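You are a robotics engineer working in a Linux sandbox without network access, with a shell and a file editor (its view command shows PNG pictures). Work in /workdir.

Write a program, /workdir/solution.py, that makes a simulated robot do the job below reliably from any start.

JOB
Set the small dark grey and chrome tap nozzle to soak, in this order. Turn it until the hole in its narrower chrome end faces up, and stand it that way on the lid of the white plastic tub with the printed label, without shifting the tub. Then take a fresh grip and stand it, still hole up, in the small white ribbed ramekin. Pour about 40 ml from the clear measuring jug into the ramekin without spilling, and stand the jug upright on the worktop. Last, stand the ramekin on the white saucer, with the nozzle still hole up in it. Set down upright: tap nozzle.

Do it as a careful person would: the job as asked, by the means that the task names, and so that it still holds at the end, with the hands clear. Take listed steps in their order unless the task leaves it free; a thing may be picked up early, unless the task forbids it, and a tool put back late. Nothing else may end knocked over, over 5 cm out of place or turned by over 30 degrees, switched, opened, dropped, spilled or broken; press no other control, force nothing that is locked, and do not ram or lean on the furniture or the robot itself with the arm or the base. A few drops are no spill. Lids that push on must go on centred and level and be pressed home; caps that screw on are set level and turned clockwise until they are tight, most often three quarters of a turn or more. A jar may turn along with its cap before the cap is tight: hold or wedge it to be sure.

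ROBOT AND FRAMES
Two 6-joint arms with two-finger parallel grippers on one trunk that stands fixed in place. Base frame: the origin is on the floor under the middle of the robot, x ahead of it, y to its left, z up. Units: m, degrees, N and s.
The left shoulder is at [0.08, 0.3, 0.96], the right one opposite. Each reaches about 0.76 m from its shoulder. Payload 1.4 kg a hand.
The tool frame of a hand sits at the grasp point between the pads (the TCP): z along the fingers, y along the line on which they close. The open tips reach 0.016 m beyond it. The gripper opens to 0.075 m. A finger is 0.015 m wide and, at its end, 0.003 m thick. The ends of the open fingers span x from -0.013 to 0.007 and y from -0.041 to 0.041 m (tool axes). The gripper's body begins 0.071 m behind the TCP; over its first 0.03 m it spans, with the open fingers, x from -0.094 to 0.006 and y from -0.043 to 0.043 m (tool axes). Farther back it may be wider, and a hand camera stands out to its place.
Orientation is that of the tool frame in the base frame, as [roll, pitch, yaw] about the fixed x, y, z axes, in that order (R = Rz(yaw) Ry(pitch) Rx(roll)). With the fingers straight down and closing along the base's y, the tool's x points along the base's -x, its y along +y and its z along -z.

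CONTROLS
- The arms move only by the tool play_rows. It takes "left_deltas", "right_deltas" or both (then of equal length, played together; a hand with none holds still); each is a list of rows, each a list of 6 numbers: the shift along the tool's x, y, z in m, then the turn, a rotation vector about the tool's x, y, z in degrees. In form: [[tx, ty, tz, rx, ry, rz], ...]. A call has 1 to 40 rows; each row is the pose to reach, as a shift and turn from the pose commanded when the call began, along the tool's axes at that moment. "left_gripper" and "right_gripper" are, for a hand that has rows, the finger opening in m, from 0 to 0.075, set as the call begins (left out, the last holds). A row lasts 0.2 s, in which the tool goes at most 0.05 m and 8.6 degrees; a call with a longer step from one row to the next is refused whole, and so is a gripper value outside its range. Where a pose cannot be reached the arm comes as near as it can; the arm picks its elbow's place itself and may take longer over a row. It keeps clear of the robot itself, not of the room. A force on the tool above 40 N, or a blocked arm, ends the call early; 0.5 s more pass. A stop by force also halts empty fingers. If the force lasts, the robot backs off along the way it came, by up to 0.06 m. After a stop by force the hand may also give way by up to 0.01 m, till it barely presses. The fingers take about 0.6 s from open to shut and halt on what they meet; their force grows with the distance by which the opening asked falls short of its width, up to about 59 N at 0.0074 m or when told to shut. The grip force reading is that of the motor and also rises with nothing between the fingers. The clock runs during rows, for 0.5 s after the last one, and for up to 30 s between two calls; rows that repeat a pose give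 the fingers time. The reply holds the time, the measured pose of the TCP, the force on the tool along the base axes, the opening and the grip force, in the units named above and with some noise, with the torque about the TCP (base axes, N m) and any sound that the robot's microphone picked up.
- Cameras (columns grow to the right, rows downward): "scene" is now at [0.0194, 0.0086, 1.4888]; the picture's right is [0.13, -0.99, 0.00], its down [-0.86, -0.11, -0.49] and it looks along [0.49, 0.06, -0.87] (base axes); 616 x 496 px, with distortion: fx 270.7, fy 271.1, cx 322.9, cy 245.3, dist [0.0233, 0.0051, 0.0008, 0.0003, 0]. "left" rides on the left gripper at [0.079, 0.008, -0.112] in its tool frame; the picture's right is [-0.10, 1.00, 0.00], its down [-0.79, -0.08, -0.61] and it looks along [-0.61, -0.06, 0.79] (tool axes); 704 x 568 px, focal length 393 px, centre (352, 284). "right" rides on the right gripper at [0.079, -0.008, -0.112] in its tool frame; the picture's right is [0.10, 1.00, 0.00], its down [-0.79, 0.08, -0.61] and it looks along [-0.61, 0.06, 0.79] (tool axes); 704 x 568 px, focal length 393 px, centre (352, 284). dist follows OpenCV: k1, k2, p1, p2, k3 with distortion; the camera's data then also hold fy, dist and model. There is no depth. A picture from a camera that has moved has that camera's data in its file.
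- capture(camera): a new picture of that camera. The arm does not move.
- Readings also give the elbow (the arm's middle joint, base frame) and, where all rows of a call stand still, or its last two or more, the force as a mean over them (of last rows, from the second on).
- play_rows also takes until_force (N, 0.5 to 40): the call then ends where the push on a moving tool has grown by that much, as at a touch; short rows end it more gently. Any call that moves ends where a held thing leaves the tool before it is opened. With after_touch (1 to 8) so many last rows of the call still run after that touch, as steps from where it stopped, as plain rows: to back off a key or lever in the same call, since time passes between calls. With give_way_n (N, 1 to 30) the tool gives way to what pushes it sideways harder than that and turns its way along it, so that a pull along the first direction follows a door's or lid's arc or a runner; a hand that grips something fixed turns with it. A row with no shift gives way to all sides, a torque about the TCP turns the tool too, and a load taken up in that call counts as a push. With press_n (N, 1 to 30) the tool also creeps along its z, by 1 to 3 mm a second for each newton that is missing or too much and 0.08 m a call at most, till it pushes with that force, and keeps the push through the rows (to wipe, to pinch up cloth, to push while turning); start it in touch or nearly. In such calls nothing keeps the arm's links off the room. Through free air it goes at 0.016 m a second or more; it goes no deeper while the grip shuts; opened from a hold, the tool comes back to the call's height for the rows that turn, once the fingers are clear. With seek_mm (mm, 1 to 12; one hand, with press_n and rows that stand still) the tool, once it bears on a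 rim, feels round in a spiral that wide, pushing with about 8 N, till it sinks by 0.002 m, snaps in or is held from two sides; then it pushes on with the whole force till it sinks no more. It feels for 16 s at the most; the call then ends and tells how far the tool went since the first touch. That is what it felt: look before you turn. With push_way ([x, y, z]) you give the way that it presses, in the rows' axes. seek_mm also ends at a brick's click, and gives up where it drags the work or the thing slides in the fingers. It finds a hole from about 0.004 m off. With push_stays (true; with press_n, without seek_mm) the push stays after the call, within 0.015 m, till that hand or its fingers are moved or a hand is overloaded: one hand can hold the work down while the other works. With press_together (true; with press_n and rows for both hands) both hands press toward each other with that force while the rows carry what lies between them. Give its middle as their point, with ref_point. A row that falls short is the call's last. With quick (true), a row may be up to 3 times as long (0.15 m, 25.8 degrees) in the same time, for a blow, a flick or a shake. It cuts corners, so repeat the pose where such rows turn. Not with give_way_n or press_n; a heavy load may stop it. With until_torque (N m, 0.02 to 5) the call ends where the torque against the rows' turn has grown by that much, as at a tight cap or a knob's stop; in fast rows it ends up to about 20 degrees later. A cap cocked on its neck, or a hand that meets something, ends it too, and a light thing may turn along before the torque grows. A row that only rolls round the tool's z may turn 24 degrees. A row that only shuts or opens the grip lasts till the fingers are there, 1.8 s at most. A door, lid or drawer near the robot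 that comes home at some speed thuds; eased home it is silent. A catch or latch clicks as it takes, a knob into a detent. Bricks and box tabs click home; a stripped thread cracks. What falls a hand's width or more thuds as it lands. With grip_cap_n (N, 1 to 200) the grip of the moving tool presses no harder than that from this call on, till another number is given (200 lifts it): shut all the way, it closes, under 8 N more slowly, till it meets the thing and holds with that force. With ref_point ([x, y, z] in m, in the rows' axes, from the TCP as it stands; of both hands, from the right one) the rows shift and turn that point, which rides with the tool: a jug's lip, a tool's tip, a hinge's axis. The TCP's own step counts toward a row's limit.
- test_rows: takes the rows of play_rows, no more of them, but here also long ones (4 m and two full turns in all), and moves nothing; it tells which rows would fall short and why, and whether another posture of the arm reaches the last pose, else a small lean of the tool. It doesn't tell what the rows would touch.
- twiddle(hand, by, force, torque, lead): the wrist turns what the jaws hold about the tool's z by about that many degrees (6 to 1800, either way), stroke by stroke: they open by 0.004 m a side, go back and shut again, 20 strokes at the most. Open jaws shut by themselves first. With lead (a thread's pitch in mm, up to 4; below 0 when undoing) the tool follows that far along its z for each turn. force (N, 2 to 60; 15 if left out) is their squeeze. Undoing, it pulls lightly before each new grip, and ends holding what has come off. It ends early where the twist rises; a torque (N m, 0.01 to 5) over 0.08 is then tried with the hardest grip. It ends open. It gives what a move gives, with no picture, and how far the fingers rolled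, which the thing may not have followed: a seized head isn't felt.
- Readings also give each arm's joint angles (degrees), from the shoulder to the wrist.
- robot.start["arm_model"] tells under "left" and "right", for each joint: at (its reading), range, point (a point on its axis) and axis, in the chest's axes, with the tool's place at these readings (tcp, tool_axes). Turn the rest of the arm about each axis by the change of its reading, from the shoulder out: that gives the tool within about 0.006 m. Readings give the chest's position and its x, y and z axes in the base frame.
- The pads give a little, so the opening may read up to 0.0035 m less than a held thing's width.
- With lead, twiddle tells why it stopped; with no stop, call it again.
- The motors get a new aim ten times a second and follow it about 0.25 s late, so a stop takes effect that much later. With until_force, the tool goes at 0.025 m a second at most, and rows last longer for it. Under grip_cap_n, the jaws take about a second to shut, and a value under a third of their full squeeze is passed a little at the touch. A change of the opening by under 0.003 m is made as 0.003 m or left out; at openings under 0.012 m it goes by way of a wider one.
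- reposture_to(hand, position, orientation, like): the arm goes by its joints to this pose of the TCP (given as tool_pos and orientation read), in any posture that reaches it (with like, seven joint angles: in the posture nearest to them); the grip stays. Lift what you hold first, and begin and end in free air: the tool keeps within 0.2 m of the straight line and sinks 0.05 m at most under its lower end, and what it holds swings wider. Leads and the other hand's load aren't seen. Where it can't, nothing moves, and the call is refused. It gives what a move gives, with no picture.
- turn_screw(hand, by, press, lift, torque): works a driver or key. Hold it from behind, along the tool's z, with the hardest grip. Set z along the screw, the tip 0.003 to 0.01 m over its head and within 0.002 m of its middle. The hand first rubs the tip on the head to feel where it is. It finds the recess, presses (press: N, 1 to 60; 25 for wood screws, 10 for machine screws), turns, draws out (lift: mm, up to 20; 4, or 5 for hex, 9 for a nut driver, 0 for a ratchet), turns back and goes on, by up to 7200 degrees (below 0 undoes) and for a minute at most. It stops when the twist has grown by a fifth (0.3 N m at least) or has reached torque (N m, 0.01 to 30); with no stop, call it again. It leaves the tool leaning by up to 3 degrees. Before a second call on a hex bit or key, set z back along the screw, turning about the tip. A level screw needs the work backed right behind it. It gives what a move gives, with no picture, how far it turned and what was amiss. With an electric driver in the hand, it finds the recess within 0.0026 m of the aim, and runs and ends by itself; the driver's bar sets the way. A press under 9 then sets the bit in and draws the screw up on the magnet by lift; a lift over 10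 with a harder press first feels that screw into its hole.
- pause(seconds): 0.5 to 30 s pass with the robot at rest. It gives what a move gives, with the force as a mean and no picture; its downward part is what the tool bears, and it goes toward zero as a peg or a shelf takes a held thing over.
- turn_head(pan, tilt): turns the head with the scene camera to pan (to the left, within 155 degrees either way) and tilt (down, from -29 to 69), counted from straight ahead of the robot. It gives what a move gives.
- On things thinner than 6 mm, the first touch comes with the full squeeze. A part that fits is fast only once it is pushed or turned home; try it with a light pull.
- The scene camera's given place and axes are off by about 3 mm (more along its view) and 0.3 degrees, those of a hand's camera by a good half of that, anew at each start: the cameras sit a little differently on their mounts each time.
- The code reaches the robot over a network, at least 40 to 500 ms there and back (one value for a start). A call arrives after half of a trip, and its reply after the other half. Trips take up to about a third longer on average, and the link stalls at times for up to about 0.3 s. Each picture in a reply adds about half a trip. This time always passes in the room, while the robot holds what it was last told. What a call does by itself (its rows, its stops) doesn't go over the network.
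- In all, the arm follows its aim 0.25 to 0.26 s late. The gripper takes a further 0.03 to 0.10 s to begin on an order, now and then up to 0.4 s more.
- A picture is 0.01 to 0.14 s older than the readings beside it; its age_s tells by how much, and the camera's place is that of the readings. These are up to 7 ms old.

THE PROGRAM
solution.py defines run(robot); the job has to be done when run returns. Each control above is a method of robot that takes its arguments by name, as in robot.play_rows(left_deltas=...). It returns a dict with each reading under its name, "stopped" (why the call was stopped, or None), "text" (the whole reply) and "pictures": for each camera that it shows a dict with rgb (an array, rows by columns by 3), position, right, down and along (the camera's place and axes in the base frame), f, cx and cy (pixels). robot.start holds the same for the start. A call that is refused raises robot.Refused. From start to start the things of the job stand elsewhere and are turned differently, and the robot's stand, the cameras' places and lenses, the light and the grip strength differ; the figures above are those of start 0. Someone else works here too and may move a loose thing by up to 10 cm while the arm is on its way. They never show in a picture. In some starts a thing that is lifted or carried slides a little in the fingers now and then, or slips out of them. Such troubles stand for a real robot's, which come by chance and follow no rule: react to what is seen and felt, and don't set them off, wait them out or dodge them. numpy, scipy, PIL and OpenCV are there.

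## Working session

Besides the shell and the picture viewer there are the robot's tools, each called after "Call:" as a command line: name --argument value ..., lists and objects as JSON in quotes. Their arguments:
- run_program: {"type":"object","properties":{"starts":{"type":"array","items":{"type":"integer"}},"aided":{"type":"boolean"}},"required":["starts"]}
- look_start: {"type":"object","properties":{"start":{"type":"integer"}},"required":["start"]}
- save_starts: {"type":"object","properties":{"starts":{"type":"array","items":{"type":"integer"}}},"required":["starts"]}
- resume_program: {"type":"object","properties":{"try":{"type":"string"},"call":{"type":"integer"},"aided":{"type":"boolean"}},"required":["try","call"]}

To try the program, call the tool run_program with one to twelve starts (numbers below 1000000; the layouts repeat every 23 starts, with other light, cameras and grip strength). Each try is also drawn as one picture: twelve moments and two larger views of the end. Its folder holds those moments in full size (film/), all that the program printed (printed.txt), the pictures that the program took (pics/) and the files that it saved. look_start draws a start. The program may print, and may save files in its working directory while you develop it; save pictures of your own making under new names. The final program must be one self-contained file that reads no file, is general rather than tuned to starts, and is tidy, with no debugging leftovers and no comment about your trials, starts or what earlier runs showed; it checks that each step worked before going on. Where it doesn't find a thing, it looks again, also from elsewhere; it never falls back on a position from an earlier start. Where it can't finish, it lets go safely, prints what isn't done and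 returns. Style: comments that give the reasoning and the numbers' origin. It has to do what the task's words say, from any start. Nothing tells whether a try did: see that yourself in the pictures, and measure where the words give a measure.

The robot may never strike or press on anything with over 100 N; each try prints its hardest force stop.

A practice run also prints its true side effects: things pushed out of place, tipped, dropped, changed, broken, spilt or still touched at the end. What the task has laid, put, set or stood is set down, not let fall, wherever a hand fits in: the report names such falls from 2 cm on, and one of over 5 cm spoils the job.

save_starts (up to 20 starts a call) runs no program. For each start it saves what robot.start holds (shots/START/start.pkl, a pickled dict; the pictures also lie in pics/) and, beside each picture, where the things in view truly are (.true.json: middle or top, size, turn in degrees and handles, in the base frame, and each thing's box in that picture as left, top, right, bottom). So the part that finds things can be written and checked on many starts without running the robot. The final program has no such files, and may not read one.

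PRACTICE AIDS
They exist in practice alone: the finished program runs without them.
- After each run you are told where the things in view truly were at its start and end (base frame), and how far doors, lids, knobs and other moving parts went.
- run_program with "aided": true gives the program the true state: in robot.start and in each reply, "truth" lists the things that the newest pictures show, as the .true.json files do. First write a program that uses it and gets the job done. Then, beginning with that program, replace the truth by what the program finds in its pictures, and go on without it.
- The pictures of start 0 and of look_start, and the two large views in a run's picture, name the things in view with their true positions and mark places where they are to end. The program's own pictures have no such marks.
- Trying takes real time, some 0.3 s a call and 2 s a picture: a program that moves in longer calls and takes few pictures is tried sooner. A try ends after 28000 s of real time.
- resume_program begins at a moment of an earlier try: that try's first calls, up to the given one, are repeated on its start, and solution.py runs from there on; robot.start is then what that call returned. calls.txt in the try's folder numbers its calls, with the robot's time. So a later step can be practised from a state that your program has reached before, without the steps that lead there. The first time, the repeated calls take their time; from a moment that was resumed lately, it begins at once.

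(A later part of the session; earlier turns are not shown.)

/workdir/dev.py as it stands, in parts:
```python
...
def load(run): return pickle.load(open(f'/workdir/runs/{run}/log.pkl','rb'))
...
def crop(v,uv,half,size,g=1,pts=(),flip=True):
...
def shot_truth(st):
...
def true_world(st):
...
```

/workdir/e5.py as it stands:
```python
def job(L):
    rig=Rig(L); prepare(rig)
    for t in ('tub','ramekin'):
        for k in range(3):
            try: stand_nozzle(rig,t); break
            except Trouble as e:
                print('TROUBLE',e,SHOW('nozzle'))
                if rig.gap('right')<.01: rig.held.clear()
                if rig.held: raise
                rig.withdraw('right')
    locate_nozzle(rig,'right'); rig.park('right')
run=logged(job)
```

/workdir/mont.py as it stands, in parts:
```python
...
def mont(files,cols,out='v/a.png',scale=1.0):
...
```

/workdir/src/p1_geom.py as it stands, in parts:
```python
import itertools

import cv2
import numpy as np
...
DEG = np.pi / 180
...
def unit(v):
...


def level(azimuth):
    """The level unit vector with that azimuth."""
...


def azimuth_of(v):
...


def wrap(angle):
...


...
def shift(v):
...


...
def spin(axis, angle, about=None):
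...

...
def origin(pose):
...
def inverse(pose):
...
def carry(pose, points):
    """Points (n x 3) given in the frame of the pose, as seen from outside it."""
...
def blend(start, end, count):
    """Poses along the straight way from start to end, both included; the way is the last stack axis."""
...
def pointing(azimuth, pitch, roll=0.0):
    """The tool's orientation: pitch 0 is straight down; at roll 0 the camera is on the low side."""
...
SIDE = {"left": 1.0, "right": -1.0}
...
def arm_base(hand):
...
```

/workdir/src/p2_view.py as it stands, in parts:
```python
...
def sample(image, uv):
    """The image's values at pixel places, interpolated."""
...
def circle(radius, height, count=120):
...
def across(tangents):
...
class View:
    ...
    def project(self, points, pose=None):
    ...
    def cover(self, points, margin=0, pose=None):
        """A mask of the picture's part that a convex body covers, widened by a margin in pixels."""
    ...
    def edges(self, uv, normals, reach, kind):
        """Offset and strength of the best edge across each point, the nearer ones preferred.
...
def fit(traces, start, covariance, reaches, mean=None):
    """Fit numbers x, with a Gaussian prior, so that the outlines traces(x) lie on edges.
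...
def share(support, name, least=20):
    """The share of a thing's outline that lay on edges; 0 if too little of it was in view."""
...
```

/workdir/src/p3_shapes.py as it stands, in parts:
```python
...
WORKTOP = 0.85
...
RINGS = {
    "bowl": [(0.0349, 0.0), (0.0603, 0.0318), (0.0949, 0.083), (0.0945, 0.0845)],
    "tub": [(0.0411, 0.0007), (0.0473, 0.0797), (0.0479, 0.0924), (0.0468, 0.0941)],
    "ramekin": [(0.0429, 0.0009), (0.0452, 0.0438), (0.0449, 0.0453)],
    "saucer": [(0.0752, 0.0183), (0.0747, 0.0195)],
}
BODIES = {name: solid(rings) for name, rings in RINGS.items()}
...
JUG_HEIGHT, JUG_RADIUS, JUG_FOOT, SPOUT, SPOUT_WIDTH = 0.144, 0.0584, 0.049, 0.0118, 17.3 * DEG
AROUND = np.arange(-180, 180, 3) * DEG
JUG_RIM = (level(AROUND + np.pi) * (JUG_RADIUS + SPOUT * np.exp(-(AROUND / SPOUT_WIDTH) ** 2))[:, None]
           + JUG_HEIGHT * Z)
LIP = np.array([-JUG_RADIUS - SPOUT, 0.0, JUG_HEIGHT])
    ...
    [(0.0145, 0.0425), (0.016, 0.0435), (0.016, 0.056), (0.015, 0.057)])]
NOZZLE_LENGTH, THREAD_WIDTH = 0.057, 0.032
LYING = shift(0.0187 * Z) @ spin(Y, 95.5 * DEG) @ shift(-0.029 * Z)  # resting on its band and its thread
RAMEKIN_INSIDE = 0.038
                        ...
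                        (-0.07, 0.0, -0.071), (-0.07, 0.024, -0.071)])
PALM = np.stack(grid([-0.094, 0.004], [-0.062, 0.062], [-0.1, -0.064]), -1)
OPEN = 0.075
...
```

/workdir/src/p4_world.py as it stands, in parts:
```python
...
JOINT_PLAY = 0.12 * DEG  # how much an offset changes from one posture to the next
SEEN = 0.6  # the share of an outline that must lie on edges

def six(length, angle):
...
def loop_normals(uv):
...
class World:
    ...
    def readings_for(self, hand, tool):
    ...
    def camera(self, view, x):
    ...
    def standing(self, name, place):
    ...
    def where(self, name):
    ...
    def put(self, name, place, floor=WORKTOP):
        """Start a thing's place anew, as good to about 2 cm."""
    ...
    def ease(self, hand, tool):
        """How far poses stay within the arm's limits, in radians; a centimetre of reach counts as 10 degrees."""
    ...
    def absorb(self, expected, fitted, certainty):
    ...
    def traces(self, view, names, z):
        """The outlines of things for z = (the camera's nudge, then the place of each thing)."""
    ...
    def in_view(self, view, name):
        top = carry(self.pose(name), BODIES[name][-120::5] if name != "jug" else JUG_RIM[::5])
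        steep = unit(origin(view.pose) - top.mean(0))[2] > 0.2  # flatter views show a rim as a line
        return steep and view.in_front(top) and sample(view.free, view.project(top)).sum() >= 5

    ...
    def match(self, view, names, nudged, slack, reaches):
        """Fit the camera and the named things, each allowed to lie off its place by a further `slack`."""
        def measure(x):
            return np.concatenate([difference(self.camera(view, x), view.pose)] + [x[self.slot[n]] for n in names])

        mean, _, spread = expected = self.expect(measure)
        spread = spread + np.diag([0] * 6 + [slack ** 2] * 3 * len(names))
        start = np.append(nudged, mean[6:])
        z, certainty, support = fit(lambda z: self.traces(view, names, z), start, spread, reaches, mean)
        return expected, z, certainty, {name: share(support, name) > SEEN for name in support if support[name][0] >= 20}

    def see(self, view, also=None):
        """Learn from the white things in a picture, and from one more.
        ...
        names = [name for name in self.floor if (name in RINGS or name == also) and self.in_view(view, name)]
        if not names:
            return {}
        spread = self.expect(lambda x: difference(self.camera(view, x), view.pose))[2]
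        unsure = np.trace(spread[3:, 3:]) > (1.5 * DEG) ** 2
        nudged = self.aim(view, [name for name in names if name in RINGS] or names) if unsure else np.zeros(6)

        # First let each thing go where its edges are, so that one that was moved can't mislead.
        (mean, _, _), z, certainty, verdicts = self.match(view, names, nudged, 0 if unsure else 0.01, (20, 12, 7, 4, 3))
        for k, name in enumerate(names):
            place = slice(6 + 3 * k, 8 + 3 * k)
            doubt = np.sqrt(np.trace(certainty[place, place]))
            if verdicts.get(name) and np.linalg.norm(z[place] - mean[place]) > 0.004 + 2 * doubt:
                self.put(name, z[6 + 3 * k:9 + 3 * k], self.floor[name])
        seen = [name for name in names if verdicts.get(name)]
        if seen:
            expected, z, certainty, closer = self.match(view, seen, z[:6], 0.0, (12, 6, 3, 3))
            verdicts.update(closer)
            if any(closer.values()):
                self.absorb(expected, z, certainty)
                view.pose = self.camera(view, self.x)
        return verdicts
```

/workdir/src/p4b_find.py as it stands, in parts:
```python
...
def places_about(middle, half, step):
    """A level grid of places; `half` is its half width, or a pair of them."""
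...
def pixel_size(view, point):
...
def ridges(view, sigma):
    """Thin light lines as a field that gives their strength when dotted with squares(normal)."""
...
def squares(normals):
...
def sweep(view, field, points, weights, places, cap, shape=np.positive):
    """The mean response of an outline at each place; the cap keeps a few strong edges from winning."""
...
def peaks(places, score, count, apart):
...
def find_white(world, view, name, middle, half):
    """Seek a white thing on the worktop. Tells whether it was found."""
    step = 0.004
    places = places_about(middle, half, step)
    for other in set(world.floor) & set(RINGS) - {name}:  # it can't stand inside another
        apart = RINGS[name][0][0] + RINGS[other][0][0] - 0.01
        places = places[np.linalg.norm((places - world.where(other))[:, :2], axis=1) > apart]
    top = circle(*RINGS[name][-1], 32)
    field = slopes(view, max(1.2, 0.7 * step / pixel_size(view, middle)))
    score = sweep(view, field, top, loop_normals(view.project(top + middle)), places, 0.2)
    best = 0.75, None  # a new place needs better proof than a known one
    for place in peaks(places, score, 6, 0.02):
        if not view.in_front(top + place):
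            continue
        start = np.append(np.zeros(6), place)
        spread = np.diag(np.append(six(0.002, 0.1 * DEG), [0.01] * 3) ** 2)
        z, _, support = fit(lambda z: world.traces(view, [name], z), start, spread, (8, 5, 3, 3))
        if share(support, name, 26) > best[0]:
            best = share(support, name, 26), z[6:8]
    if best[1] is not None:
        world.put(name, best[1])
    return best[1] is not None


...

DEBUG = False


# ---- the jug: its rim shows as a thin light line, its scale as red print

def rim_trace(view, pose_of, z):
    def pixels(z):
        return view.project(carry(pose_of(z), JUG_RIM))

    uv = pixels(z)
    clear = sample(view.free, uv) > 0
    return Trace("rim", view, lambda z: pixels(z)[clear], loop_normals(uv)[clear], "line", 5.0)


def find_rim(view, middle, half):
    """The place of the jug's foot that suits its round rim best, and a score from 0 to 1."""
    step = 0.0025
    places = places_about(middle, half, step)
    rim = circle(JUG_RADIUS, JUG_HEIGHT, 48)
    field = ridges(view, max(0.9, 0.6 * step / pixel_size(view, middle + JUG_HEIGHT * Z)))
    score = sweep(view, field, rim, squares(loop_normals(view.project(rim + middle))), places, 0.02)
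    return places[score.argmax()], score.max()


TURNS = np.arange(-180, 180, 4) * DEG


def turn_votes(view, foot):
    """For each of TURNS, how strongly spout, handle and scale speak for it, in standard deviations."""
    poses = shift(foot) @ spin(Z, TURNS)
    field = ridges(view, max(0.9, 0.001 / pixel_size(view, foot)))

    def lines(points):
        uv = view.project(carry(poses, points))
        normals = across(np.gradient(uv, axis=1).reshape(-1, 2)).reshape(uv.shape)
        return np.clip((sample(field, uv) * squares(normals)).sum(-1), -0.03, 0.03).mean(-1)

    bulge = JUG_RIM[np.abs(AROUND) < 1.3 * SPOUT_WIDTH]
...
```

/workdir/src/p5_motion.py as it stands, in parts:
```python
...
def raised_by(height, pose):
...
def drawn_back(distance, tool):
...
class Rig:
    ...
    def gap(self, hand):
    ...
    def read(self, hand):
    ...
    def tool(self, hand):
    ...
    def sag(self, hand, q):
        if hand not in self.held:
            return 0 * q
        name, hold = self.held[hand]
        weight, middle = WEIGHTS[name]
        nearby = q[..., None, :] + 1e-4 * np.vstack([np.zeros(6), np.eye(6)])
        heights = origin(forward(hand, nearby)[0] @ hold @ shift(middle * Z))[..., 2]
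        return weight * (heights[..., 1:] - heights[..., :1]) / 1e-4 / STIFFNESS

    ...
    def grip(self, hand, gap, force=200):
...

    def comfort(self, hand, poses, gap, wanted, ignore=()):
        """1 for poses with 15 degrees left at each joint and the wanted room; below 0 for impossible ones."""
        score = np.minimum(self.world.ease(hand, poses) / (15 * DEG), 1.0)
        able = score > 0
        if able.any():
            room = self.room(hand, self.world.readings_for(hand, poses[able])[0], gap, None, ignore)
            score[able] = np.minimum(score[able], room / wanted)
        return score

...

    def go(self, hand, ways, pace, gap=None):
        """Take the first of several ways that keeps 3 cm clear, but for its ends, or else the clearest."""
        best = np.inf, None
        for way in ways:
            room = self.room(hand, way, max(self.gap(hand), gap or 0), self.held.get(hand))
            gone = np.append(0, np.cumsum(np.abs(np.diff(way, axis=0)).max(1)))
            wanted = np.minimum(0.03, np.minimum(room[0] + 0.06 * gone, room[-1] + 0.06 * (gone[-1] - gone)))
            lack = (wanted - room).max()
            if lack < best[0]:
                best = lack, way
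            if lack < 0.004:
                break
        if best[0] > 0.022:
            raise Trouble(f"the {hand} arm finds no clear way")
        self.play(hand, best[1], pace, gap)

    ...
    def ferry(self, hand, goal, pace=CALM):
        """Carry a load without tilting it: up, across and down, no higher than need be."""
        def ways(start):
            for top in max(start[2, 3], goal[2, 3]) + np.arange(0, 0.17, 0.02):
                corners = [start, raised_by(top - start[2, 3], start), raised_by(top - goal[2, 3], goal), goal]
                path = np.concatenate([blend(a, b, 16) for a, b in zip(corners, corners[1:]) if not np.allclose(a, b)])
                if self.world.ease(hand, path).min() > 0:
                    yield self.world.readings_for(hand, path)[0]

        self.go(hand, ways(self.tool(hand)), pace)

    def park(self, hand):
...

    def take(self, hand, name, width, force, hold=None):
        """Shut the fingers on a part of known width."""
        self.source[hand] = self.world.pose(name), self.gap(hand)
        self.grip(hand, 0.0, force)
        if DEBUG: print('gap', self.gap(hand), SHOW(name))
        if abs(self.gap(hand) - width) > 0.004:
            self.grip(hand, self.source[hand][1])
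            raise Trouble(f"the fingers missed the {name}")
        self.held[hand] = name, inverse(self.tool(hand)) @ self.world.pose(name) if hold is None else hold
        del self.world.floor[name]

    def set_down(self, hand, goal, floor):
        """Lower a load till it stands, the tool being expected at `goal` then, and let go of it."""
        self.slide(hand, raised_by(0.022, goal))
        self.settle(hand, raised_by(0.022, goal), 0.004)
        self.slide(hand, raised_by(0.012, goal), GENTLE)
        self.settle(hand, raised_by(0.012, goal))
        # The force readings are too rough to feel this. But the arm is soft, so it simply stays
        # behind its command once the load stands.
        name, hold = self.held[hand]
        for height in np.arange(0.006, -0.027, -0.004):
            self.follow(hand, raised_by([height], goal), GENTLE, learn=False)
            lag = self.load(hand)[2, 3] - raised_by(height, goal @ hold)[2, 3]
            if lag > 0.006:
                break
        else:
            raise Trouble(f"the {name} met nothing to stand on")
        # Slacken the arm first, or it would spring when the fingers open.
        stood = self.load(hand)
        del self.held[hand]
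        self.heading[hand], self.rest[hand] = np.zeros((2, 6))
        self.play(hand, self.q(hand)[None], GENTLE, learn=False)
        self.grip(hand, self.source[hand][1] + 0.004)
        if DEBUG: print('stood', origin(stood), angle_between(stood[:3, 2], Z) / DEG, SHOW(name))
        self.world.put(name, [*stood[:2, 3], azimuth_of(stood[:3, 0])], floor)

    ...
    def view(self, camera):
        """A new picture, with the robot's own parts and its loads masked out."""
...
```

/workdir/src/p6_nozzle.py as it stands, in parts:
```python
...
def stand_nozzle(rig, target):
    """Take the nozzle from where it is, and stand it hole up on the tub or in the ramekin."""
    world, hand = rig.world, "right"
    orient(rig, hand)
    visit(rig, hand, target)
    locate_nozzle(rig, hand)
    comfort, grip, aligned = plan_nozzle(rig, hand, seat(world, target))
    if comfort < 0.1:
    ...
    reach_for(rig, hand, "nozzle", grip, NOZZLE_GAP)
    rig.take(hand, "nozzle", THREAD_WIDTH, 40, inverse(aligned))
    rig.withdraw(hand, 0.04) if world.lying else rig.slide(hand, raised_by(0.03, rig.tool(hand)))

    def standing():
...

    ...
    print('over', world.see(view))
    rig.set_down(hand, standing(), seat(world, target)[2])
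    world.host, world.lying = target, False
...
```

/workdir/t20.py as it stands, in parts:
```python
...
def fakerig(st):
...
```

View /workdir/v/a.png

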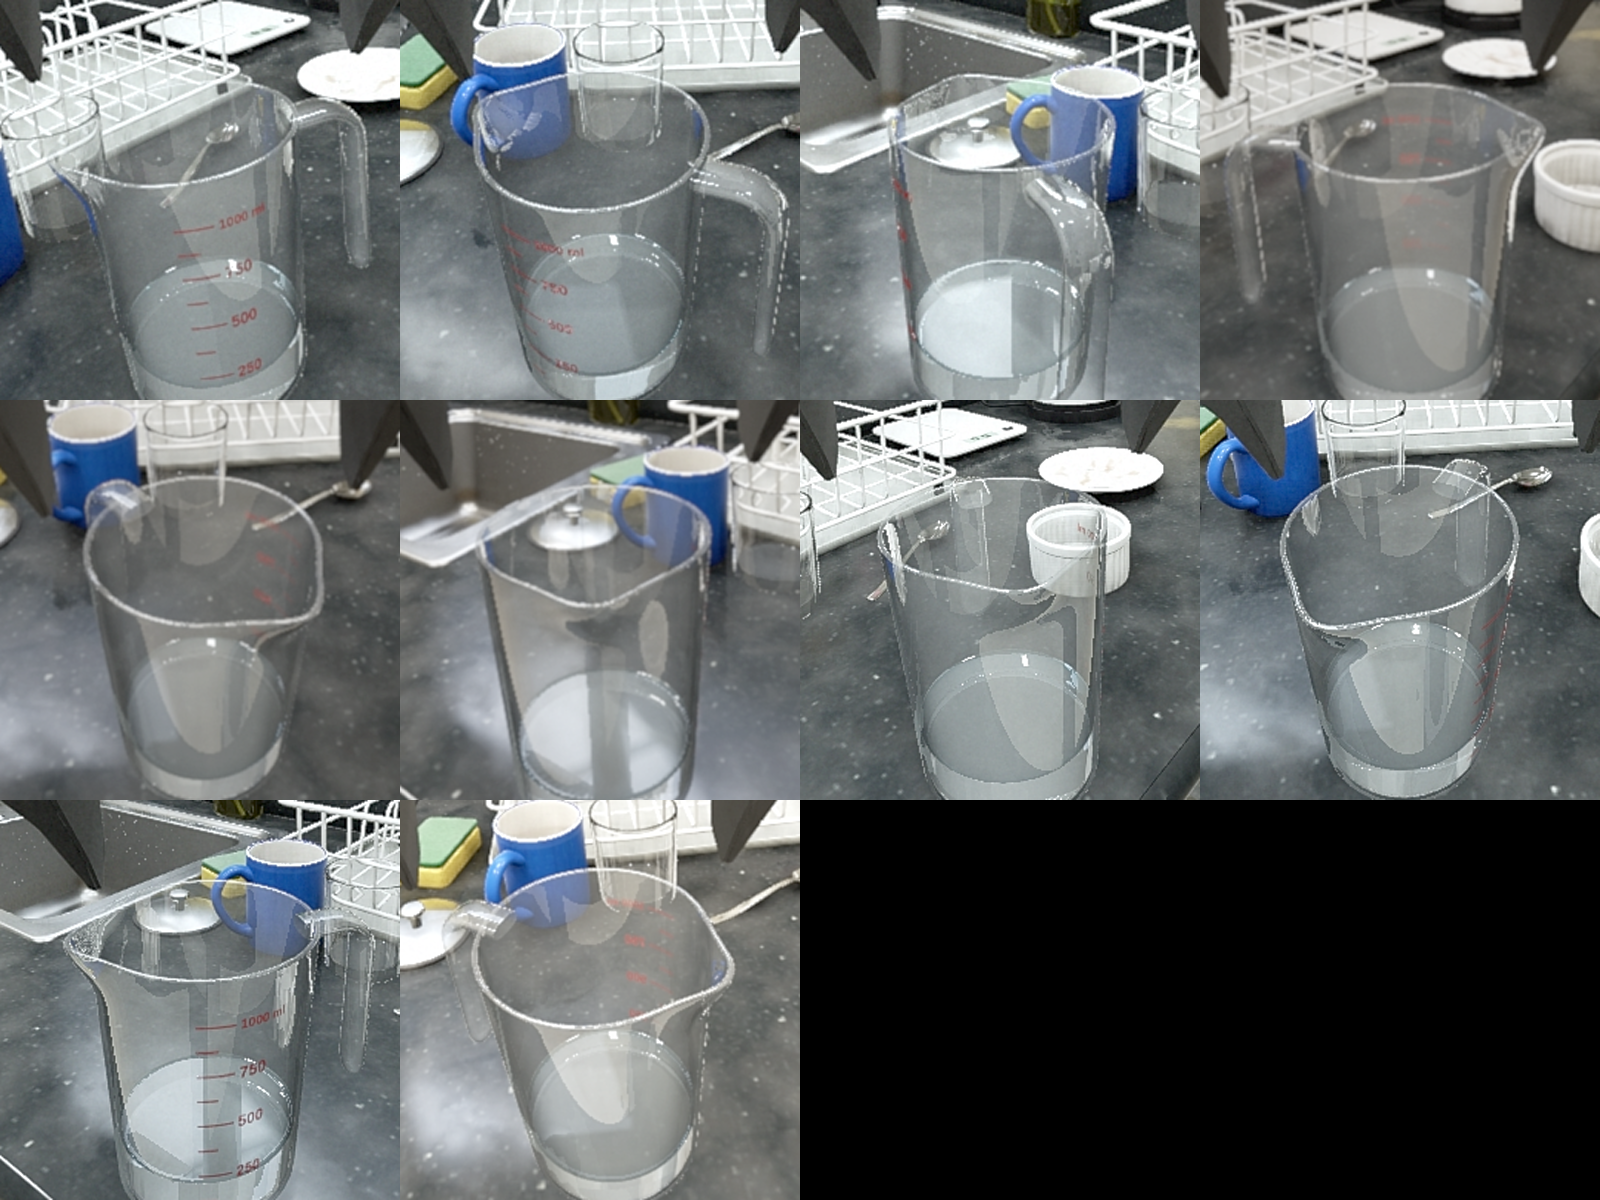

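```bash
cd /workdir; python3 - <<'E'
import re
s=open('src/p4b_find.py').read()
i=s.index("DEBUG = False")
s=s[:i]+'''DEBUG = False


def find_jug(world, view, middle, half):
    """Seek the jug by its rim. Returns its best place, the share of the rim that fits, and that of the spout."""
    step = 0.0025
    places = places_about(middle, half, step)
    field = ridges(view, max(0.9, 0.6 * step / pixel_size(view, middle + JUG_HEIGHT * Z)))
    for name in set(world.floor) & set(RINGS):  # white rims would outshine it
        field *= 1 - view.cover(carry(world.pose(name), BODIES[name][::4]), 3)[..., None]
        places = places[np.linalg.norm((places - world.where(name))[:, :2], axis=1) > JUG_FOOT + RINGS[name][0][0]]
    ring = circle(JUG_RADIUS, JUG_HEIGHT, 48)
    score = sweep(view, field, ring, squares(loop_normals(view.project(ring + middle))), places, 0.02)

    def lines(poses, points):
        uv = view.project(carry(poses, points))
        normals = across(np.gradient(uv, axis=1).reshape(-1, 2)).reshape(uv.shape)
        return np.clip((sample(field, uv) * squares(normals)).sum(-1), -0.03, 0.03).mean(-1)

    turns = np.arange(-180, 180, 4) * DEG
    spout = JUG_RIM[np.abs(AROUND) < 1.3 * SPOUT_WIDTH]
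    spread = np.diag(np.append(six(0.0005, 0.05 * DEG), [0.004, 0.004, 0.1]) ** 2)
    best = None, 0.0, 0.0
    for place in peaks(places, score, 4, 0.015):
        # The spout is where the line bulges out, and where it is missing from the circle.
        poses = shift(place) @ spin(Z, turns)
        votes = lines(poses, spout) - lines(poses, unit(spout * [1, 1, 0]) * JUG_RADIUS + JUG_HEIGHT * Z)
        for heading in peaks(level(turns), votes, 2, 0.5):
            start = np.concatenate([np.zeros(6), place[:2], [azimuth_of(heading)]])
            z, _, support = fit(lambda z: world.traces(view, ["jug"], z), start, spread, (5, 3, 3))
            if share(support, "jug", 80) > best[1]:
                pose = world.standing("jug", z[6:])
                uv = view.project(carry(pose, spout))
                offset, strength = view.edges(uv, across(np.gradient(uv, axis=0)), 3, "line")
                best = z[6:], share(support, "jug", 80), np.mean((np.abs(offset) < 1.5) & (strength > 5))
    return best
'''
open('src/p4b_find.py','w').write(s)
E
cat > t25.py <<'E'
from dev import *
V=pickle.load(open('jugviews.pkl','rb'))
for st,tag,v,t in V:
    W=true_world(st); tr=W.x[W.slot['jug']].copy(); jc=W.where('jug'); del W.floor['jug']; t0=time.time()
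    p,s,sp=find_jug(W,v,np.array([.55,0,WORKTOP]),(.25,.5)) if tag=='scene' else find_jug(W,v,jc+[.03,-.02,0],.13)
    print(st,tag,((p-tr)[:2]*1e3).round(1),round(wrap(p[2]-tr[2])/DEG,1),round(s,2),round(sp,2),round(time.time()-t0,1))
E
python3 t25.py
```

```text
0 scene [-4.9  3.2] 70.1 0.78 0.27 2.2
0 jugA [1.1 1.8] -2.1 0.66 0.73 0.5
0 jugB [2.3 0.5] -3.1 0.88 0.8 0.6
0 jugC [4.2 2.6] 0.1 0.76 1.0 0.7
1 scene [-3.5 -1.6] 6.1 0.85 0.8 2.1
1 jugA [103.   32.4] -61.0 0.58 0.87 0.9
1 jugB [-3.2 -2.7] -1.8 0.96 0.67 0.7
1 jugC [-2.3 -1.8] -2.6 0.82 1.0 0.6
2 scene [-6.6 -0.5] -0.9 0.88 1.0 2.2
2 jugA [-3.7 -2.4] -0.7 0.78 0.53 0.6
2 jugB [-3.6 -2.5] 0.6 0.97 1.0 0.6
2 jugC [-3.4 -1.7] 0.6 0.74 1.0 0.4
4 scene [-0.6 -0.8] -0.3 0.92 0.67 1.1
4 jugA [156.5 -83.4] 80.0 0.57 1.0 0.6
4 jugB [ 3.1 -2.3] -0.1 0.93 1.0 0.6
4 jugC [ 3.6 -2. ] -0.5 0.73 0.73 0.6
6 scene [-2.3  3.4] 1.5 0.9 1.0 1.7
6 jugA [139.9 -56. ] -63.6 0.65 1.0 0.6
6 jugB [-0.8  2.4] 2.0 0.83 0.87 0.6
6 jugC [-0.2  3.7] -0.4 0.74 0.53 0.7
8 scene [-1.2  2. ] -0.3 0.72 0.93 1.9
8 jugB [-1.6  0.3] -0.2 0.98 1.0 0.6
9 scene [-2.4  6.6] -125.3 0.74 0.47 1.5
9 jugB [-1.7  1.6] -0.4 0.99 0.6 0.5
10 scene [ 2.9 -2.2] 0.9 0.87 1.0 1.9
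10 jugA [ 1.8 -1.1] 2.5 0.75 0.6 0.6
10 jugB [ 1.3 -2.4] 26.5 0.8 0.4 0.6
10 jugC [150.1  52.9] -57.1 0.67 0.87 0.6
```

```bash
cd /workdir; cat > t26.py <<'E'
from dev import *
V=pickle.load(open('jugviews.pkl','rb')); ims=[]
for st,tag,v,t in V:
    if tag!='jugB' or st in(2,8): continue
    W=true_world(st); jc=W.where('jug'); del W.floor['jug']
    p,s,sp=find_jug(W,v,jc+[.03,-.02,0],.13); P=W.standing('jug',p); c=origin(P)+JUG_HEIGHT*Z
    ims.append(crop(v,v.project(c[None])[0],int(.08/pixel_size(v,c)),560,.7,[v.project(carry(P,JUG_RIM[::2]))]))
mont(ims,3)
E
python3 t26.py
```

```text
(no output)
```

View /workdir/v/a.png

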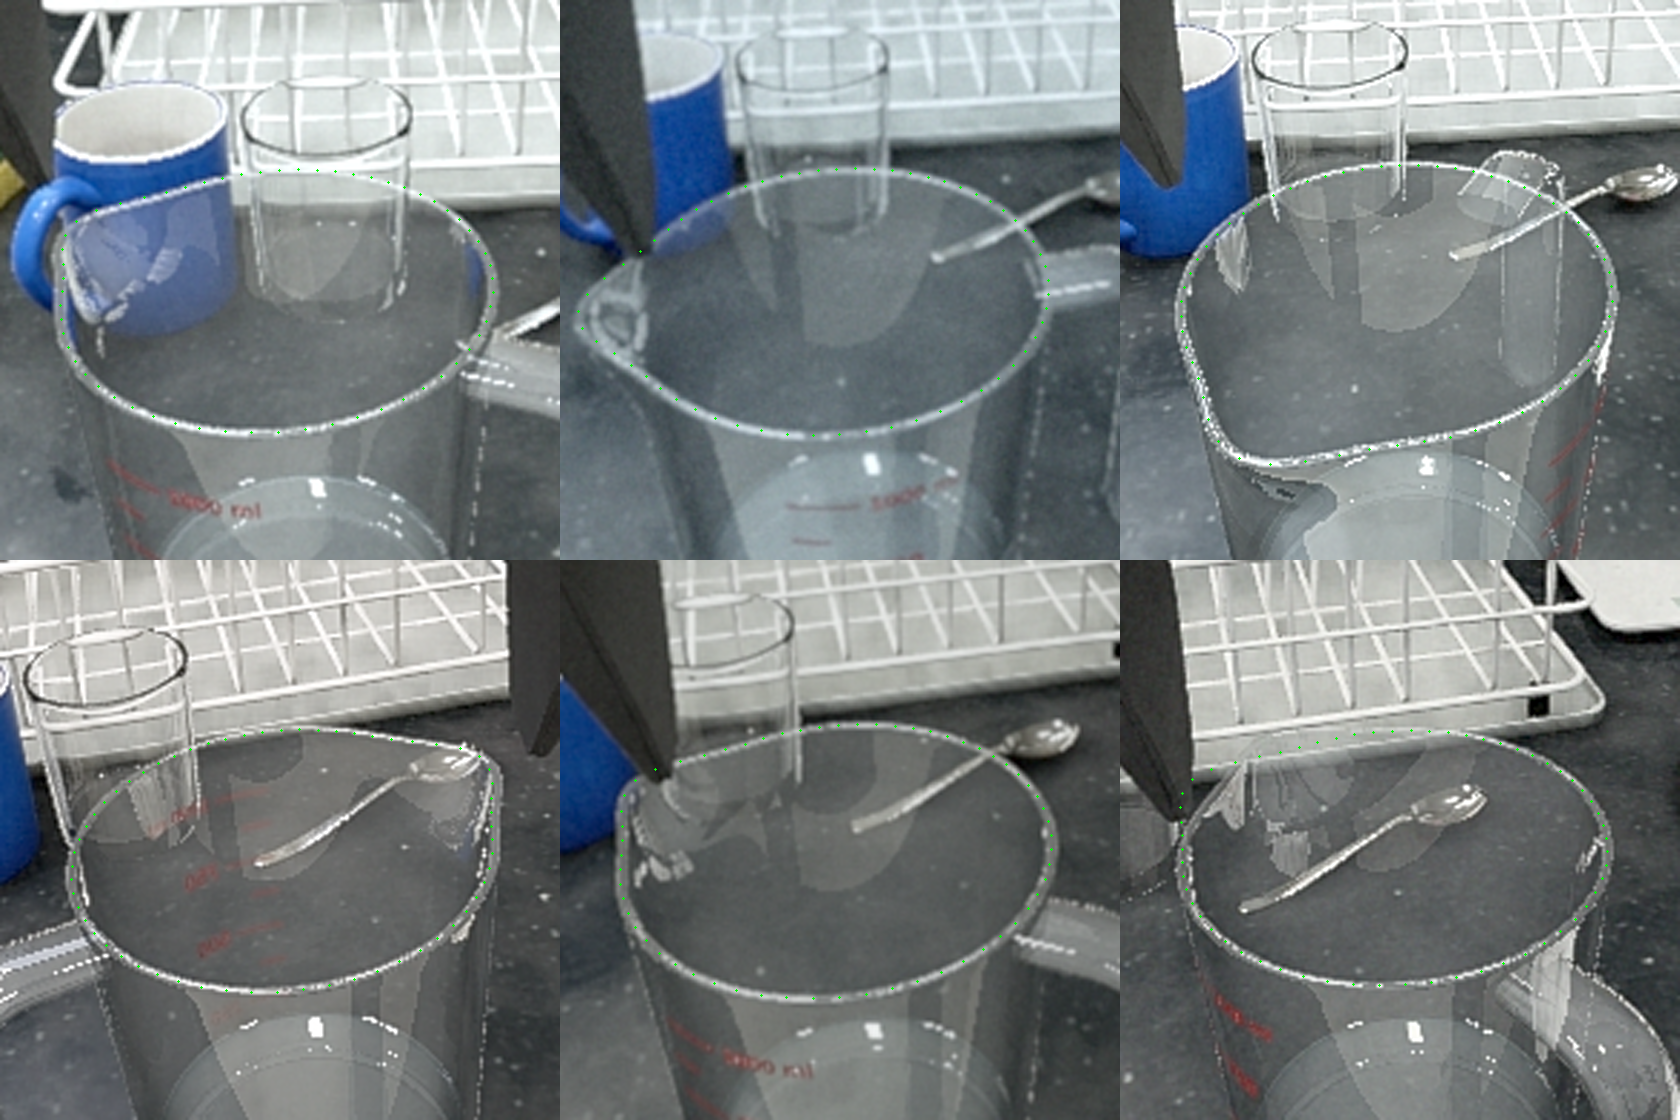

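```bash
cd /workdir; git init -q 2>/dev/null; git add src harness.py dev.py e5.py 2>/dev/null; git -c user.name=a -c user.email=a@b commit -qm "nozzle steps" 2>/dev/null
python3 - <<'E'
def sub(f,a,b,n=1):
    s=open(f).read(); assert a in s,(f,a); open(f,'w').write(s.replace(a,b,n))
sub('src/p1_geom.py',"import itertools\n\n","")
sub('src/p3_shapes.py',"[-0.062, 0.062]","[-0.046, 0.046]")
# see(): jumps need firm evidence
sub('src/p4_world.py','''        return expected, z, certainty, {name: share(support, name) > SEEN for name in support if support[name][0] >= 20}
''','''        return expected, z, certainty, support
''')
sub('src/p4_world.py','''        (mean, _, _), z, certainty, verdicts = self.match(view, names, nudged, 0 if unsure else 0.01, (20, 12, 7, 4, 3))
        for k, name in enumerate(names):
            place = slice(6 + 3 * k, 8 + 3 * k)
            doubt = np.sqrt(np.trace(certainty[place, place]))
            if verdicts.get(name) and np.linalg.norm(z[place] - mean[place]) > 0.004 + 2 * doubt:
                self.put(name, z[6 + 3 * k:9 + 3 * k], self.floor[name])
        seen = [name for name in names if verdicts.get(name)]
        if seen:
            expected, z, certainty, closer = self.match(view, seen, z[:6], 0.0, (12, 6, 3, 3))
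            verdicts.update(closer)
            if any(closer.values()):
                self.absorb(expected, z, certainty)
                view.pose = self.camera(view, self.x)
        return verdicts
''','''        (mean, _, _), z, certainty, support = self.match(view, names, nudged, 0 if unsure else 0.01, (20, 12, 7, 4, 3))
        seen = []
        for k, name in enumerate(names):
            place = slice(6 + 3 * k, 8 + 3 * k)
            moved = np.linalg.norm(z[place] - mean[place]) > 0.004 + 2 * np.sqrt(np.trace(certainty[place, place]))
            if share(support, name, 50 if moved else 20) > (FOUND if moved else SEEN):
                seen.append(name)
                if moved:
                    self.put(name, z[6 + 3 * k:9 + 3 * k], self.floor[name])
        if seen:
            expected, z, certainty, closer = self.match(view, seen, z[:6], 0.0, (12, 6, 3, 3))
            seen = [name for name in seen if share(closer, name) > SEEN]
        if seen:
            self.absorb(expected, z, certainty)
            view.pose = self.camera(view, self.x)
        return {name: name in seen for name in support if name in seen or support[name][0] >= 30}
''')
sub('src/p4_world.py',"SEEN = 0.6  # the share of an outline that must lie on edges","SEEN, FOUND = 0.6, 0.75  # the share of an outline that must lie on edges, at a known place and at a new one")
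sub('src/p4b_find.py',"best = 0.75, None  # a new place needs better proof than a known one","best = FOUND, None")
sub('src/p4_world.py',"steep = unit(origin(view.pose) - top.mean(0))[2] > 0.2  # flatter views show a rim as a line",
 "steep = name == \"nozzle\" or unit(origin(view.pose) - top.mean(0))[2] > 0.3  # flatter views show a rim as a line")
# ferry blends the load's poses
sub('src/p5_motion.py','''        """Carry a load without tilting it: up, across and down, no higher than need be."""
        def ways(start):
            for top in max(start[2, 3], goal[2, 3]) + np.arange(0, 0.17, 0.02):
                corners = [start, raised_by(top - start[2, 3], start), raised_by(top - goal[2, 3], goal), goal]
                path = np.concatenate([blend(a, b, 16) for a, b in zip(corners, corners[1:]) if not np.allclose(a, b)])
                if self.world.ease(hand, path).min() > 0:
                    yield self.world.readings_for(hand, path)[0]

        self.go(hand, ways(self.tool(hand)), pace)
''','''        """Carry a load to a pose without tilting it: up, across and down, no higher than need be."""
        def ways(start):
            for top in max(start[2, 3], goal[2, 3]) + np.arange(0, 0.13, 0.01):
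                corners = [start, raised_by(top - start[2, 3], start), raised_by(top - goal[2, 3], goal), goal]
                path = np.concatenate([blend(a, b, 16) for a, b in zip(corners, corners[1:]) if not np.allclose(a, b)])
                path = path @ inverse(self.held[hand][1])
                if self.world.ease(hand, path).min() > 0:
                    yield self.world.readings_for(hand, path)[0]

        self.go(hand, ways(self.load(hand)), pace, wide=0.015)
''')
sub('src/p5_motion.py','''    def go(self, hand, ways, pace, gap=None):
        """Take the first of several ways that keeps 3 cm clear, but for its ends, or else the clearest."""''','''    def go(self, hand, ways, pace, gap=None, wide=0.03):
        """Take the first of several ways that keeps `wide` clear, but for its ends, or else the clearest."""''')
sub('src/p5_motion.py',"wanted = np.minimum(0.03, np","wanted = np.minimum(wide, np")
sub('src/p5_motion.py',"if best[0] > 0.022:","if best[0] > 0.75 * wide:")
sub('src/p5_motion.py','''    def comfort(self, hand, poses, gap, wanted, ignore=()):''','''    def comfort(self, hand, poses, gap, wanted, ignore=(), load=None):''')
sub('src/p5_motion.py',"[0], gap, None, ignore)\n            score","[0], gap, load, ignore)\n            score")
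sub('src/p5_motion.py','''    def take(self, hand, name, width, force, hold=None):
        """Shut the fingers on a part of known width."""''','''    def take(self, hand, name, widths, force, hold=None):
        """Shut the fingers on a part whose width should read between two figures."""''')
sub('src/p5_motion.py',"if abs(self.gap(hand) - width) > 0.004:","if not widths[0] <= self.gap(hand) <= widths[1]:")
sub('src/p5_motion.py','''    def set_down(self, hand, goal, floor):
        """Lower a load till it stands, the tool being expected at `goal` then, and let go of it."""
''','''    def set_down(self, hand, place, floor):
        """Lower a load till it stands, which it should in the pose `place`, and let go of it."""
        name, hold = self.held[hand]
        goal = place @ inverse(hold)
''')
sub('src/p5_motion.py','''        name, hold = self.held[hand]
        for height in np.arange(0.006''','''        for height in np.arange(0.006''')
sub('src/p5_motion.py',"lag = self.load(hand)[2, 3] - raised_by(height, goal @ hold)[2, 3]","lag = self.load(hand)[2, 3] - place[2, 3] - height")
sub('src/p6_nozzle.py',"rig.take(hand, \"nozzle\", THREAD_WIDTH, 40, inverse(aligned))","rig.take(hand, \"nozzle\", (0.028, 0.035), 40, inverse(aligned))")
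sub('src/p6_nozzle.py',"rig.set_down(hand, standing(), seat","rig.set_down(hand, standing() @ rig.held[hand][1], seat")
sub('src/p3_shapes.py',"NOZZLE_LENGTH, THREAD_WIDTH = 0.057, 0.032","NOZZLE_LENGTH = 0.057")
E
cat > src/p7_jug.py <<'E'
# ---------------------------------------------------------------- the jug

HANDLE_GAP, WALL_GAP = 0.03, 0.022
# The jaws take the handle's bar from the side, one finger passing between it and the jug. The
# finger's slanting back has to stay under the handle's bridge, and the camera above the worktop:
# that leaves a pitch of about 65 degrees, 6 cm up the bar.
HANDLE_GRIPS = shift([0.094, 0, 0.06]) @ pointing(np.array([-90, 90]) * DEG, 65 * DEG) @ shift(-0.01 * Z)
CARRIED = 0.02  # how high a full vessel is carried: it would land upright if it slipped
LIP_HEIGHT = WORKTOP + 0.072  # 2.6 cm above the ramekin's rim, and just above the nozzle
DRY_TILT = 45 * DEG  # up to this tilt the jug keeps half a litre


def wall_grip(radius, top, around, way, pitch, depth=0.02):
    """A pinch on the wall of a round vessel, in its frame; `way` is 1 or -1 for the way that the hand faces."""
    # A finger is a wedge of 48 degrees. Where it crosses the rim, its middle is put on the wall.
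    ahead = depth * (np.tan(pitch) - np.tan(48 * DEG - pitch)) / 2
    tip = np.stack(np.broadcast_arrays(radius, way * ahead, top - depth), -1)
    return spin(Z, around) @ shift(tip) @ pointing(way * np.pi / 2, pitch) @ shift(-0.016 * Z)


def landing(world):
    """The middle of the widest gap between the nozzle and the ramekin's wall."""
    middle = world.where("ramekin")
    places = places_about(middle, RAMEKIN_INSIDE, 0.001)
    to_wall, to_nozzle = (np.linalg.norm((places - p)[:, :2], axis=1) for p in (middle, world.where("nozzle")))
    return places[np.argmax(np.minimum(RAMEKIN_INSIDE - to_wall, to_nozzle - 0.016))]


def pouring(world, heading, tilt):
    """The jug's poses for pouring toward an azimuth: it tilts about its lip, as low as its foot allows."""
    heading, tilt = np.broadcast_arrays(heading, tilt)
    # The stream lands 0 to 1 cm ahead of the lip. While nothing can run, the jug keeps farther off.
    back = 0.005 + 0.05 * np.clip(1 - tilt / DRY_TILT, 0, 1)
    lip = landing(world) + (LIP_HEIGHT - WORKTOP) * Z - back[..., None] * level(heading)
    poses = shift(lip) @ spin(Z, heading + np.pi) @ spin(Y, -tilt) @ shift(-LIP)
    foot = origin(poses @ shift(-JUG_FOOT * X))[..., 2]
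    return raised_by(np.maximum(WORKTOP + CARRIED - foot, 0), poses)


def plan_pour(rig, hand, grip):
    """The best azimuth to pour toward with a grip, and its comfort."""
    headings = np.arange(-180, 180, 6) * DEG
    poses = pouring(rig.world, headings[:, None], np.arange(0, 91, 10) * DEG) @ grip
    comfort = rig.comfort(hand, poses, 0.01, 0.015, ["jug"], ("jug", inverse(grip))).min(-1)
    natural = azimuth_of(rig.world.where("ramekin") - arm_base(hand)) + azimuth_of(grip[:3, 2])
    best = np.argmax(comfort - 0.2 * np.abs(wrap(headings - natural)))
    return headings[best], comfort[best]
E
cat > t27.py <<'E'
from t20 import *
for st in range(23):
    rig=fakerig(st); W=rig.world; W.host='ramekin'; W.lying=False; W.put('nozzle',(W.where('ramekin')+.009*level(np.array(-120*DEG)))[:2],.858)
    out=[]
    for h in SIDE:
      for G in HANDLE_GRIPS:
        chi,c=plan_pour(rig,h,G); yaws=np.arange(-180,180,10)*DEG
        P=shift(W.where('jug'))@spin(Z,yaws)@G
        k=rig.comfort(h,np.stack([P,drawn_back(.05,P),raised_by(.03,P)],1),HANDLE_GAP,.015,['jug']).min(-1)
        ok=(yaws[k>.5]/DEG).round().astype(int)
        out.append(f"{h[0]} chi {chi/DEG:.0f} {c:.2f} "+(''.join('#' if x>.6 else '+' if x>.2 else '.' for x in k) if c>0 else ''))
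    print(st,round(W.x[W.slot['jug']][2]/DEG),' | '.join(out))
E
python3 t27.py
```

```text
0 -115 l chi -120 1.00 .....................+#############. | l chi 60 0.33 ..+##########..#.................... | r chi -42 1.00 .................................... | r chi 156 0.89 ....................................
1 -83 l chi -120 1.00 .....................##############. | l chi 24 0.47 ...#############+................... | r chi -54 1.00 ##................................## | r chi 144 -0.00 
2 36 l chi -120 1.00 ....................+#############.. | l chi 60 0.33 ..###########....................... | r chi -48 1.00 #................................### | r chi 150 1.00 .........####.......................
3 19 l chi -114 1.00 .....................#############+. | l chi 48 0.33 ...##########....................... | r chi -42 1.00 #................................+## | r chi 126 0.56 ..........###.......................
4 -33 l chi -108 1.00 .....................#############+. | l chi 42 0.33 ..+#############.................... | r chi -48 1.00 ##+..............................+## | r chi 120 0.19 ..........#####.....................
5 -100 l chi -114 1.00 .....................#############+. | l chi 72 0.33 ..#############..................... | r chi -54 1.00 ##...............................### | r chi 90 0.37 .........+####+.....................
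6 107 l chi -120 1.00 ....................+#############.. | l chi 24 0.47 ..###########....................... | r chi -48 1.00 .................................### | r chi 150 1.00 .........####.......................
7 -25 l chi -132 1.00 ...................+#############... | l chi 12 0.56 .#############...................... | r chi -54 1.00 #.............................###### | r chi 150 1.00 .......+######......................
8 58 l chi -132 1.00 .....................#############+. | l chi 18 0.54 ...#############+................... | r chi -54 1.00 ##+...............................## | r chi 150 0.07 ..........#####.....................
9 -126 l chi -126 1.00 ....................+#############.. | l chi 24 0.47 ...#############.................... | r chi -54 1.00 ###.............................#### | r chi 150 0.04 .........#######....................
10 -157 l chi -120 1.00 ....................##############.. | l chi 24 0.47 .#########+......................... | r chi -48 1.00 ...............................####. | r chi 138 0.56 ........##+....#....................
11 -160 l chi -120 1.00 .....................#############+. | l chi 24 0.47 ..##########........................ | r chi -42 1.00 .................................+#. | r chi 90 0.10 ..........##........................
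12 -68 l chi -120 1.00 .....................#############.. | l chi 24 0.47 ...###########...................... | r chi -48 1.00 #+...............................### | r chi 150 1.00 .........+####......................
13 161 l chi -114 1.00 .....................##############. | l chi 24 0.42 ...#############.................... | r chi -54 1.00 .................................... | r chi 132 0.00 ....................................
14 -165 l chi -120 1.00 ....................#############+.. | l chi 24 0.47 .###########........................ | r chi -54 1.00 +.............................+##### | r chi 138 0.07 ........####........................
15 166 l chi -126 1.00 ....................##############.. | l chi 24 0.47 .+##########........................ | r chi -48 1.00 ...............................+#### | r chi 156 0.75 ........####........................
16 107 l chi -114 1.00 ....................##############.. | l chi 30 0.20 ..#######+++##...................... | r chi -48 1.00 ##..............................#### | r chi 108 0.01 .........+++##......................
17 -89 l chi -126 1.00 .....................##############. | l chi 24 0.47 ..###########.##.................... | r chi -48 1.00 .................................... | r chi 90 0.28 ....................................
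18 124 l chi -114 1.00 .....................##############. | l chi 48 0.33 ...############+.................... | r chi -48 1.00 #+.................................# | r chi 132 0.07 ...........+#+......................
19 -60 l chi -120 1.00 .....................#############+. | l chi 24 0.47 ..############+..................... | r chi -54 1.00 ##...............................### | r chi 144 0.00 .........+####+.....................
20 -68 l chi -126 1.00 ....................##############.. | l chi 18 0.54 .+##########........................ | r chi -48 1.00 ................................+##+ | r chi 150 0.13 .........###........................
21 85 l chi -132 1.00 ..................+#############.... | l chi 12 0.56 #######++##+........................ | r chi -54 1.00 ............................######## | r chi 114 0.60 .......++##+....+#+.................
22 160 l chi -120 1.00 ....................+#############.. | l chi 24 0.47 ..############...................... | r chi -54 1.00 ##..............................+### | r chi 114 0.60 .........#####......................
```

```bash
cd /workdir; cat > t28.py <<'E'
from t20 import *
print({t['name']:(t.get('centre'),t.get('size')) for t in shot_truth(0)['truth']})
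for st in range(23):
    W=true_world(st); j=W.where('jug'); out=[]
    seen={}
    for f in glob.glob(f"/workdir/shots/{st}/**/*.true.json",recursive=True)+glob.glob(f"/workdir/shots/{st+23}/**/*.true.json",recursive=True):
        T=json.load(open(f)); T=T if isinstance(T,list) else T['things']
        for t in T: seen[t['name']]=t
    for n,t in seen.items():
        c=t.get('centre') or t.get('top')
        if c is None or 'jug' in n or c[2]<.85: continue
        d=np.linalg.norm(np.array(c[:2])-j[:2])
        if d<.27: out.append((round(d,3),n,c[:2]))
    print(st,j[:2],sorted(out)[:4])
E
python3 t28.py
```

```text
{'tap nozzle': ([0.555, -0.302, 0.876], [0.041, 0.039, 0.058]), 'tub lid': ([0.483, -0.085, 0.936], [0.096, 0.094, 0.017]), 'ramekin': ([0.42, 0.084, 0.873], [0.09, 0.088, 0.046]), 'measuring jug': ([0.507, 0.323, 0.922], [0.173, 0.12, 0.145]), 'right worktop': (None, [1.32, 0.62]), 'used saucer': (None, [0.07, 0.07]), 'noodle bowl': ([0.55, -0.3, 0.892], [0.19, 0.187, 0.085]), 'scouring paste tub': ([0.483, -0.085, 0.896], [0.089, 0.089, 0.092]), 'top drawer': ([0.674, 0.25, 0.734], None), 'teaspoon': ([0.685, 0.205, 0.857], [0.14, 0.029, 0.014]), 'tumbler': ([0.715, 0.325, 0.896], [0.08, 0.078, 0.092]), 'mug': ([0.695, 0.42, 0.897], [0.116, 0.078, 0.095]), 'left food cupboard door': ([0.429, -0.251, 0.486], None)}
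0 [0.5131 0.3361] [(np.float64(0.2), 'mug', [0.695, 0.42]), (np.float64(0.202), 'tumbler', [0.715, 0.325]), (np.float64(0.216), 'teaspoon', [0.685, 0.205]), (np.float64(0.269), 'ramekin', [0.42, 0.084])]
1 [0.4562 0.3134] [(np.float64(0.253), 'teaspoon', [0.685, 0.205]), (np.float64(0.259), 'tumbler', [0.715, 0.325]), (np.float64(0.261), 'mug', [0.695, 0.42])]
2 [0.4663 0.2835] [(np.float64(0.197), 'ramekin', [0.455, 0.087]), (np.float64(0.245), 'mug', [0.695, 0.37]), (np.float64(0.249), 'tumbler', [0.715, 0.275]), (np.float64(0.254), 'teaspoon', [0.685, 0.155])]
3 [0.4493 0.3043] [(np.float64(0.174), 'ramekin', [0.444, 0.13]), (np.float64(0.256), 'teaspoon', [0.685, 0.205]), (np.float64(0.267), 'tumbler', [0.715, 0.325])]
4 [0.4618 0.2999] [(np.float64(0.202), 'ramekin', [0.549, 0.118]), (np.float64(0.242), 'teaspoon', [0.685, 0.205]), (np.float64(0.254), 'tumbler', [0.715, 0.325]), (np.float64(0.262), 'mug', [0.695, 0.42])]
5 [0.4985 0.2733] [(np.float64(0.199), 'teaspoon', [0.685, 0.205]), (np.float64(0.217), 'ramekin', [0.552, 0.063]), (np.float64(0.223), 'tumbler', [0.715, 0.325]), (np.float64(0.245), 'mug', [0.695, 0.42])]
6 [0.4842 0.2771] [(np.float64(0.213), 'teaspoon', [0.685, 0.205]), (np.float64(0.218), 'ramekin', [0.456, 0.061]), (np.float64(0.236), 'tumbler', [0.715, 0.325]), (np.float64(0.255), 'mug', [0.695, 0.42])]
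7 [0.4689 0.1981] [(np.float64(0.235), 'teaspoon', [0.685, 0.105]), (np.float64(0.244), 'ramekin', [0.452, -0.045]), (np.float64(0.248), 'tumbler', [0.715, 0.225]), (np.float64(0.257), 'mug', [0.695, 0.32])]
8 [0.4333 0.3207] [(np.float64(0.217), 'mug', [0.645, 0.37]), (np.float64(0.236), 'tumbler', [0.665, 0.275]), (np.float64(0.261), 'teaspoon', [0.635, 0.155])]
9 [0.4165 0.2867] [(np.float64(0.233), 'teaspoon', [0.635, 0.205]), (np.float64(0.251), 'tumbler', [0.665, 0.325]), (np.float64(0.265), 'mug', [0.645, 0.42]), (np.float64(0.266), 'ramekin', [0.478, 0.028])]
10 [0.4993 0.2267] [(np.float64(0.174), 'ramekin', [0.428, 0.068]), (np.float64(0.187), 'teaspoon', [0.685, 0.205]), (np.float64(0.237), 'tumbler', [0.715, 0.325])]
11 [0.4856 0.285 ] [(np.float64(0.215), 'teaspoon', [0.685, 0.205]), (np.float64(0.222), 'ramekin', [0.416, 0.074]), (np.float64(0.233), 'tumbler', [0.715, 0.325]), (np.float64(0.249), 'mug', [0.695, 0.42])]
12 [0.4406 0.2954] [(np.float64(0.223), 'ramekin', [0.453, 0.073])]
13 [0.4897 0.3263] [(np.float64(0.225), 'tumbler', [0.715, 0.325]), (np.float64(0.226), 'mug', [0.695, 0.42]), (np.float64(0.23), 'teaspoon', [0.685, 0.205]), (np.float64(0.266), 'ramekin', [0.546, 0.066])]
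14 [0.503  0.1988] [(np.float64(0.169), 'ramekin', [0.485, 0.031]), (np.float64(0.187), 'teaspoon', [0.685, 0.155]), (np.float64(0.225), 'tumbler', [0.715, 0.275]), (np.float64(0.257), 'mug', [0.695, 0.37])]
15 [0.4911 0.2375] [(np.float64(0.197), 'teaspoon', [0.685, 0.205]), (np.float64(0.212), 'ramekin', [0.457, 0.028]), (np.float64(0.24), 'tumbler', [0.715, 0.325])]
16 [0.4832 0.2631] [(np.float64(0.156), 'ramekin', [0.508, 0.109]), (np.float64(0.206), 'teaspoon', [0.685, 0.305])]
17 [0.5307 0.3035] [(np.float64(0.183), 'teaspoon', [0.685, 0.205]), (np.float64(0.186), 'tumbler', [0.715, 0.325]), (np.float64(0.201), 'mug', [0.695, 0.42])]
18 [0.4391 0.337 ] [(np.float64(0.222), 'mug', [0.645, 0.42]), (np.float64(0.226), 'tumbler', [0.665, 0.325]), (np.float64(0.236), 'teaspoon', [0.635, 0.205]), (np.float64(0.247), 'ramekin', [0.491, 0.096])]
19 [0.4928 0.2756] [(np.float64(0.205), 'teaspoon', [0.685, 0.205]), (np.float64(0.228), 'tumbler', [0.715, 0.325]), (np.float64(0.234), 'ramekin', [0.52, 0.043]), (np.float64(0.249), 'mug', [0.695, 0.42])]
20 [0.5166 0.2464] [(np.float64(0.192), 'teaspoon', [0.685, 0.155]), (np.float64(0.2), 'tumbler', [0.715, 0.275]), (np.float64(0.217), 'mug', [0.695, 0.37]), (np.float64(0.236), 'ramekin', [0.443, 0.022])]
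21 [0.4507 0.1246] [(np.float64(0.161), 'ramekin', [0.413, -0.032]), (np.float64(0.185), 'teaspoon', [0.635, 0.105]), (np.float64(0.237), 'tumbler', [0.665, 0.225])]
22 [0.4766 0.271 ] [(np.float64(0.219), 'teaspoon', [0.685, 0.205]), (np.float64(0.22), 'ramekin', [0.512, 0.054]), (np.float64(0.244), 'tumbler', [0.715, 0.325]), (np.float64(0.264), 'mug', [0.695, 0.42])]
```

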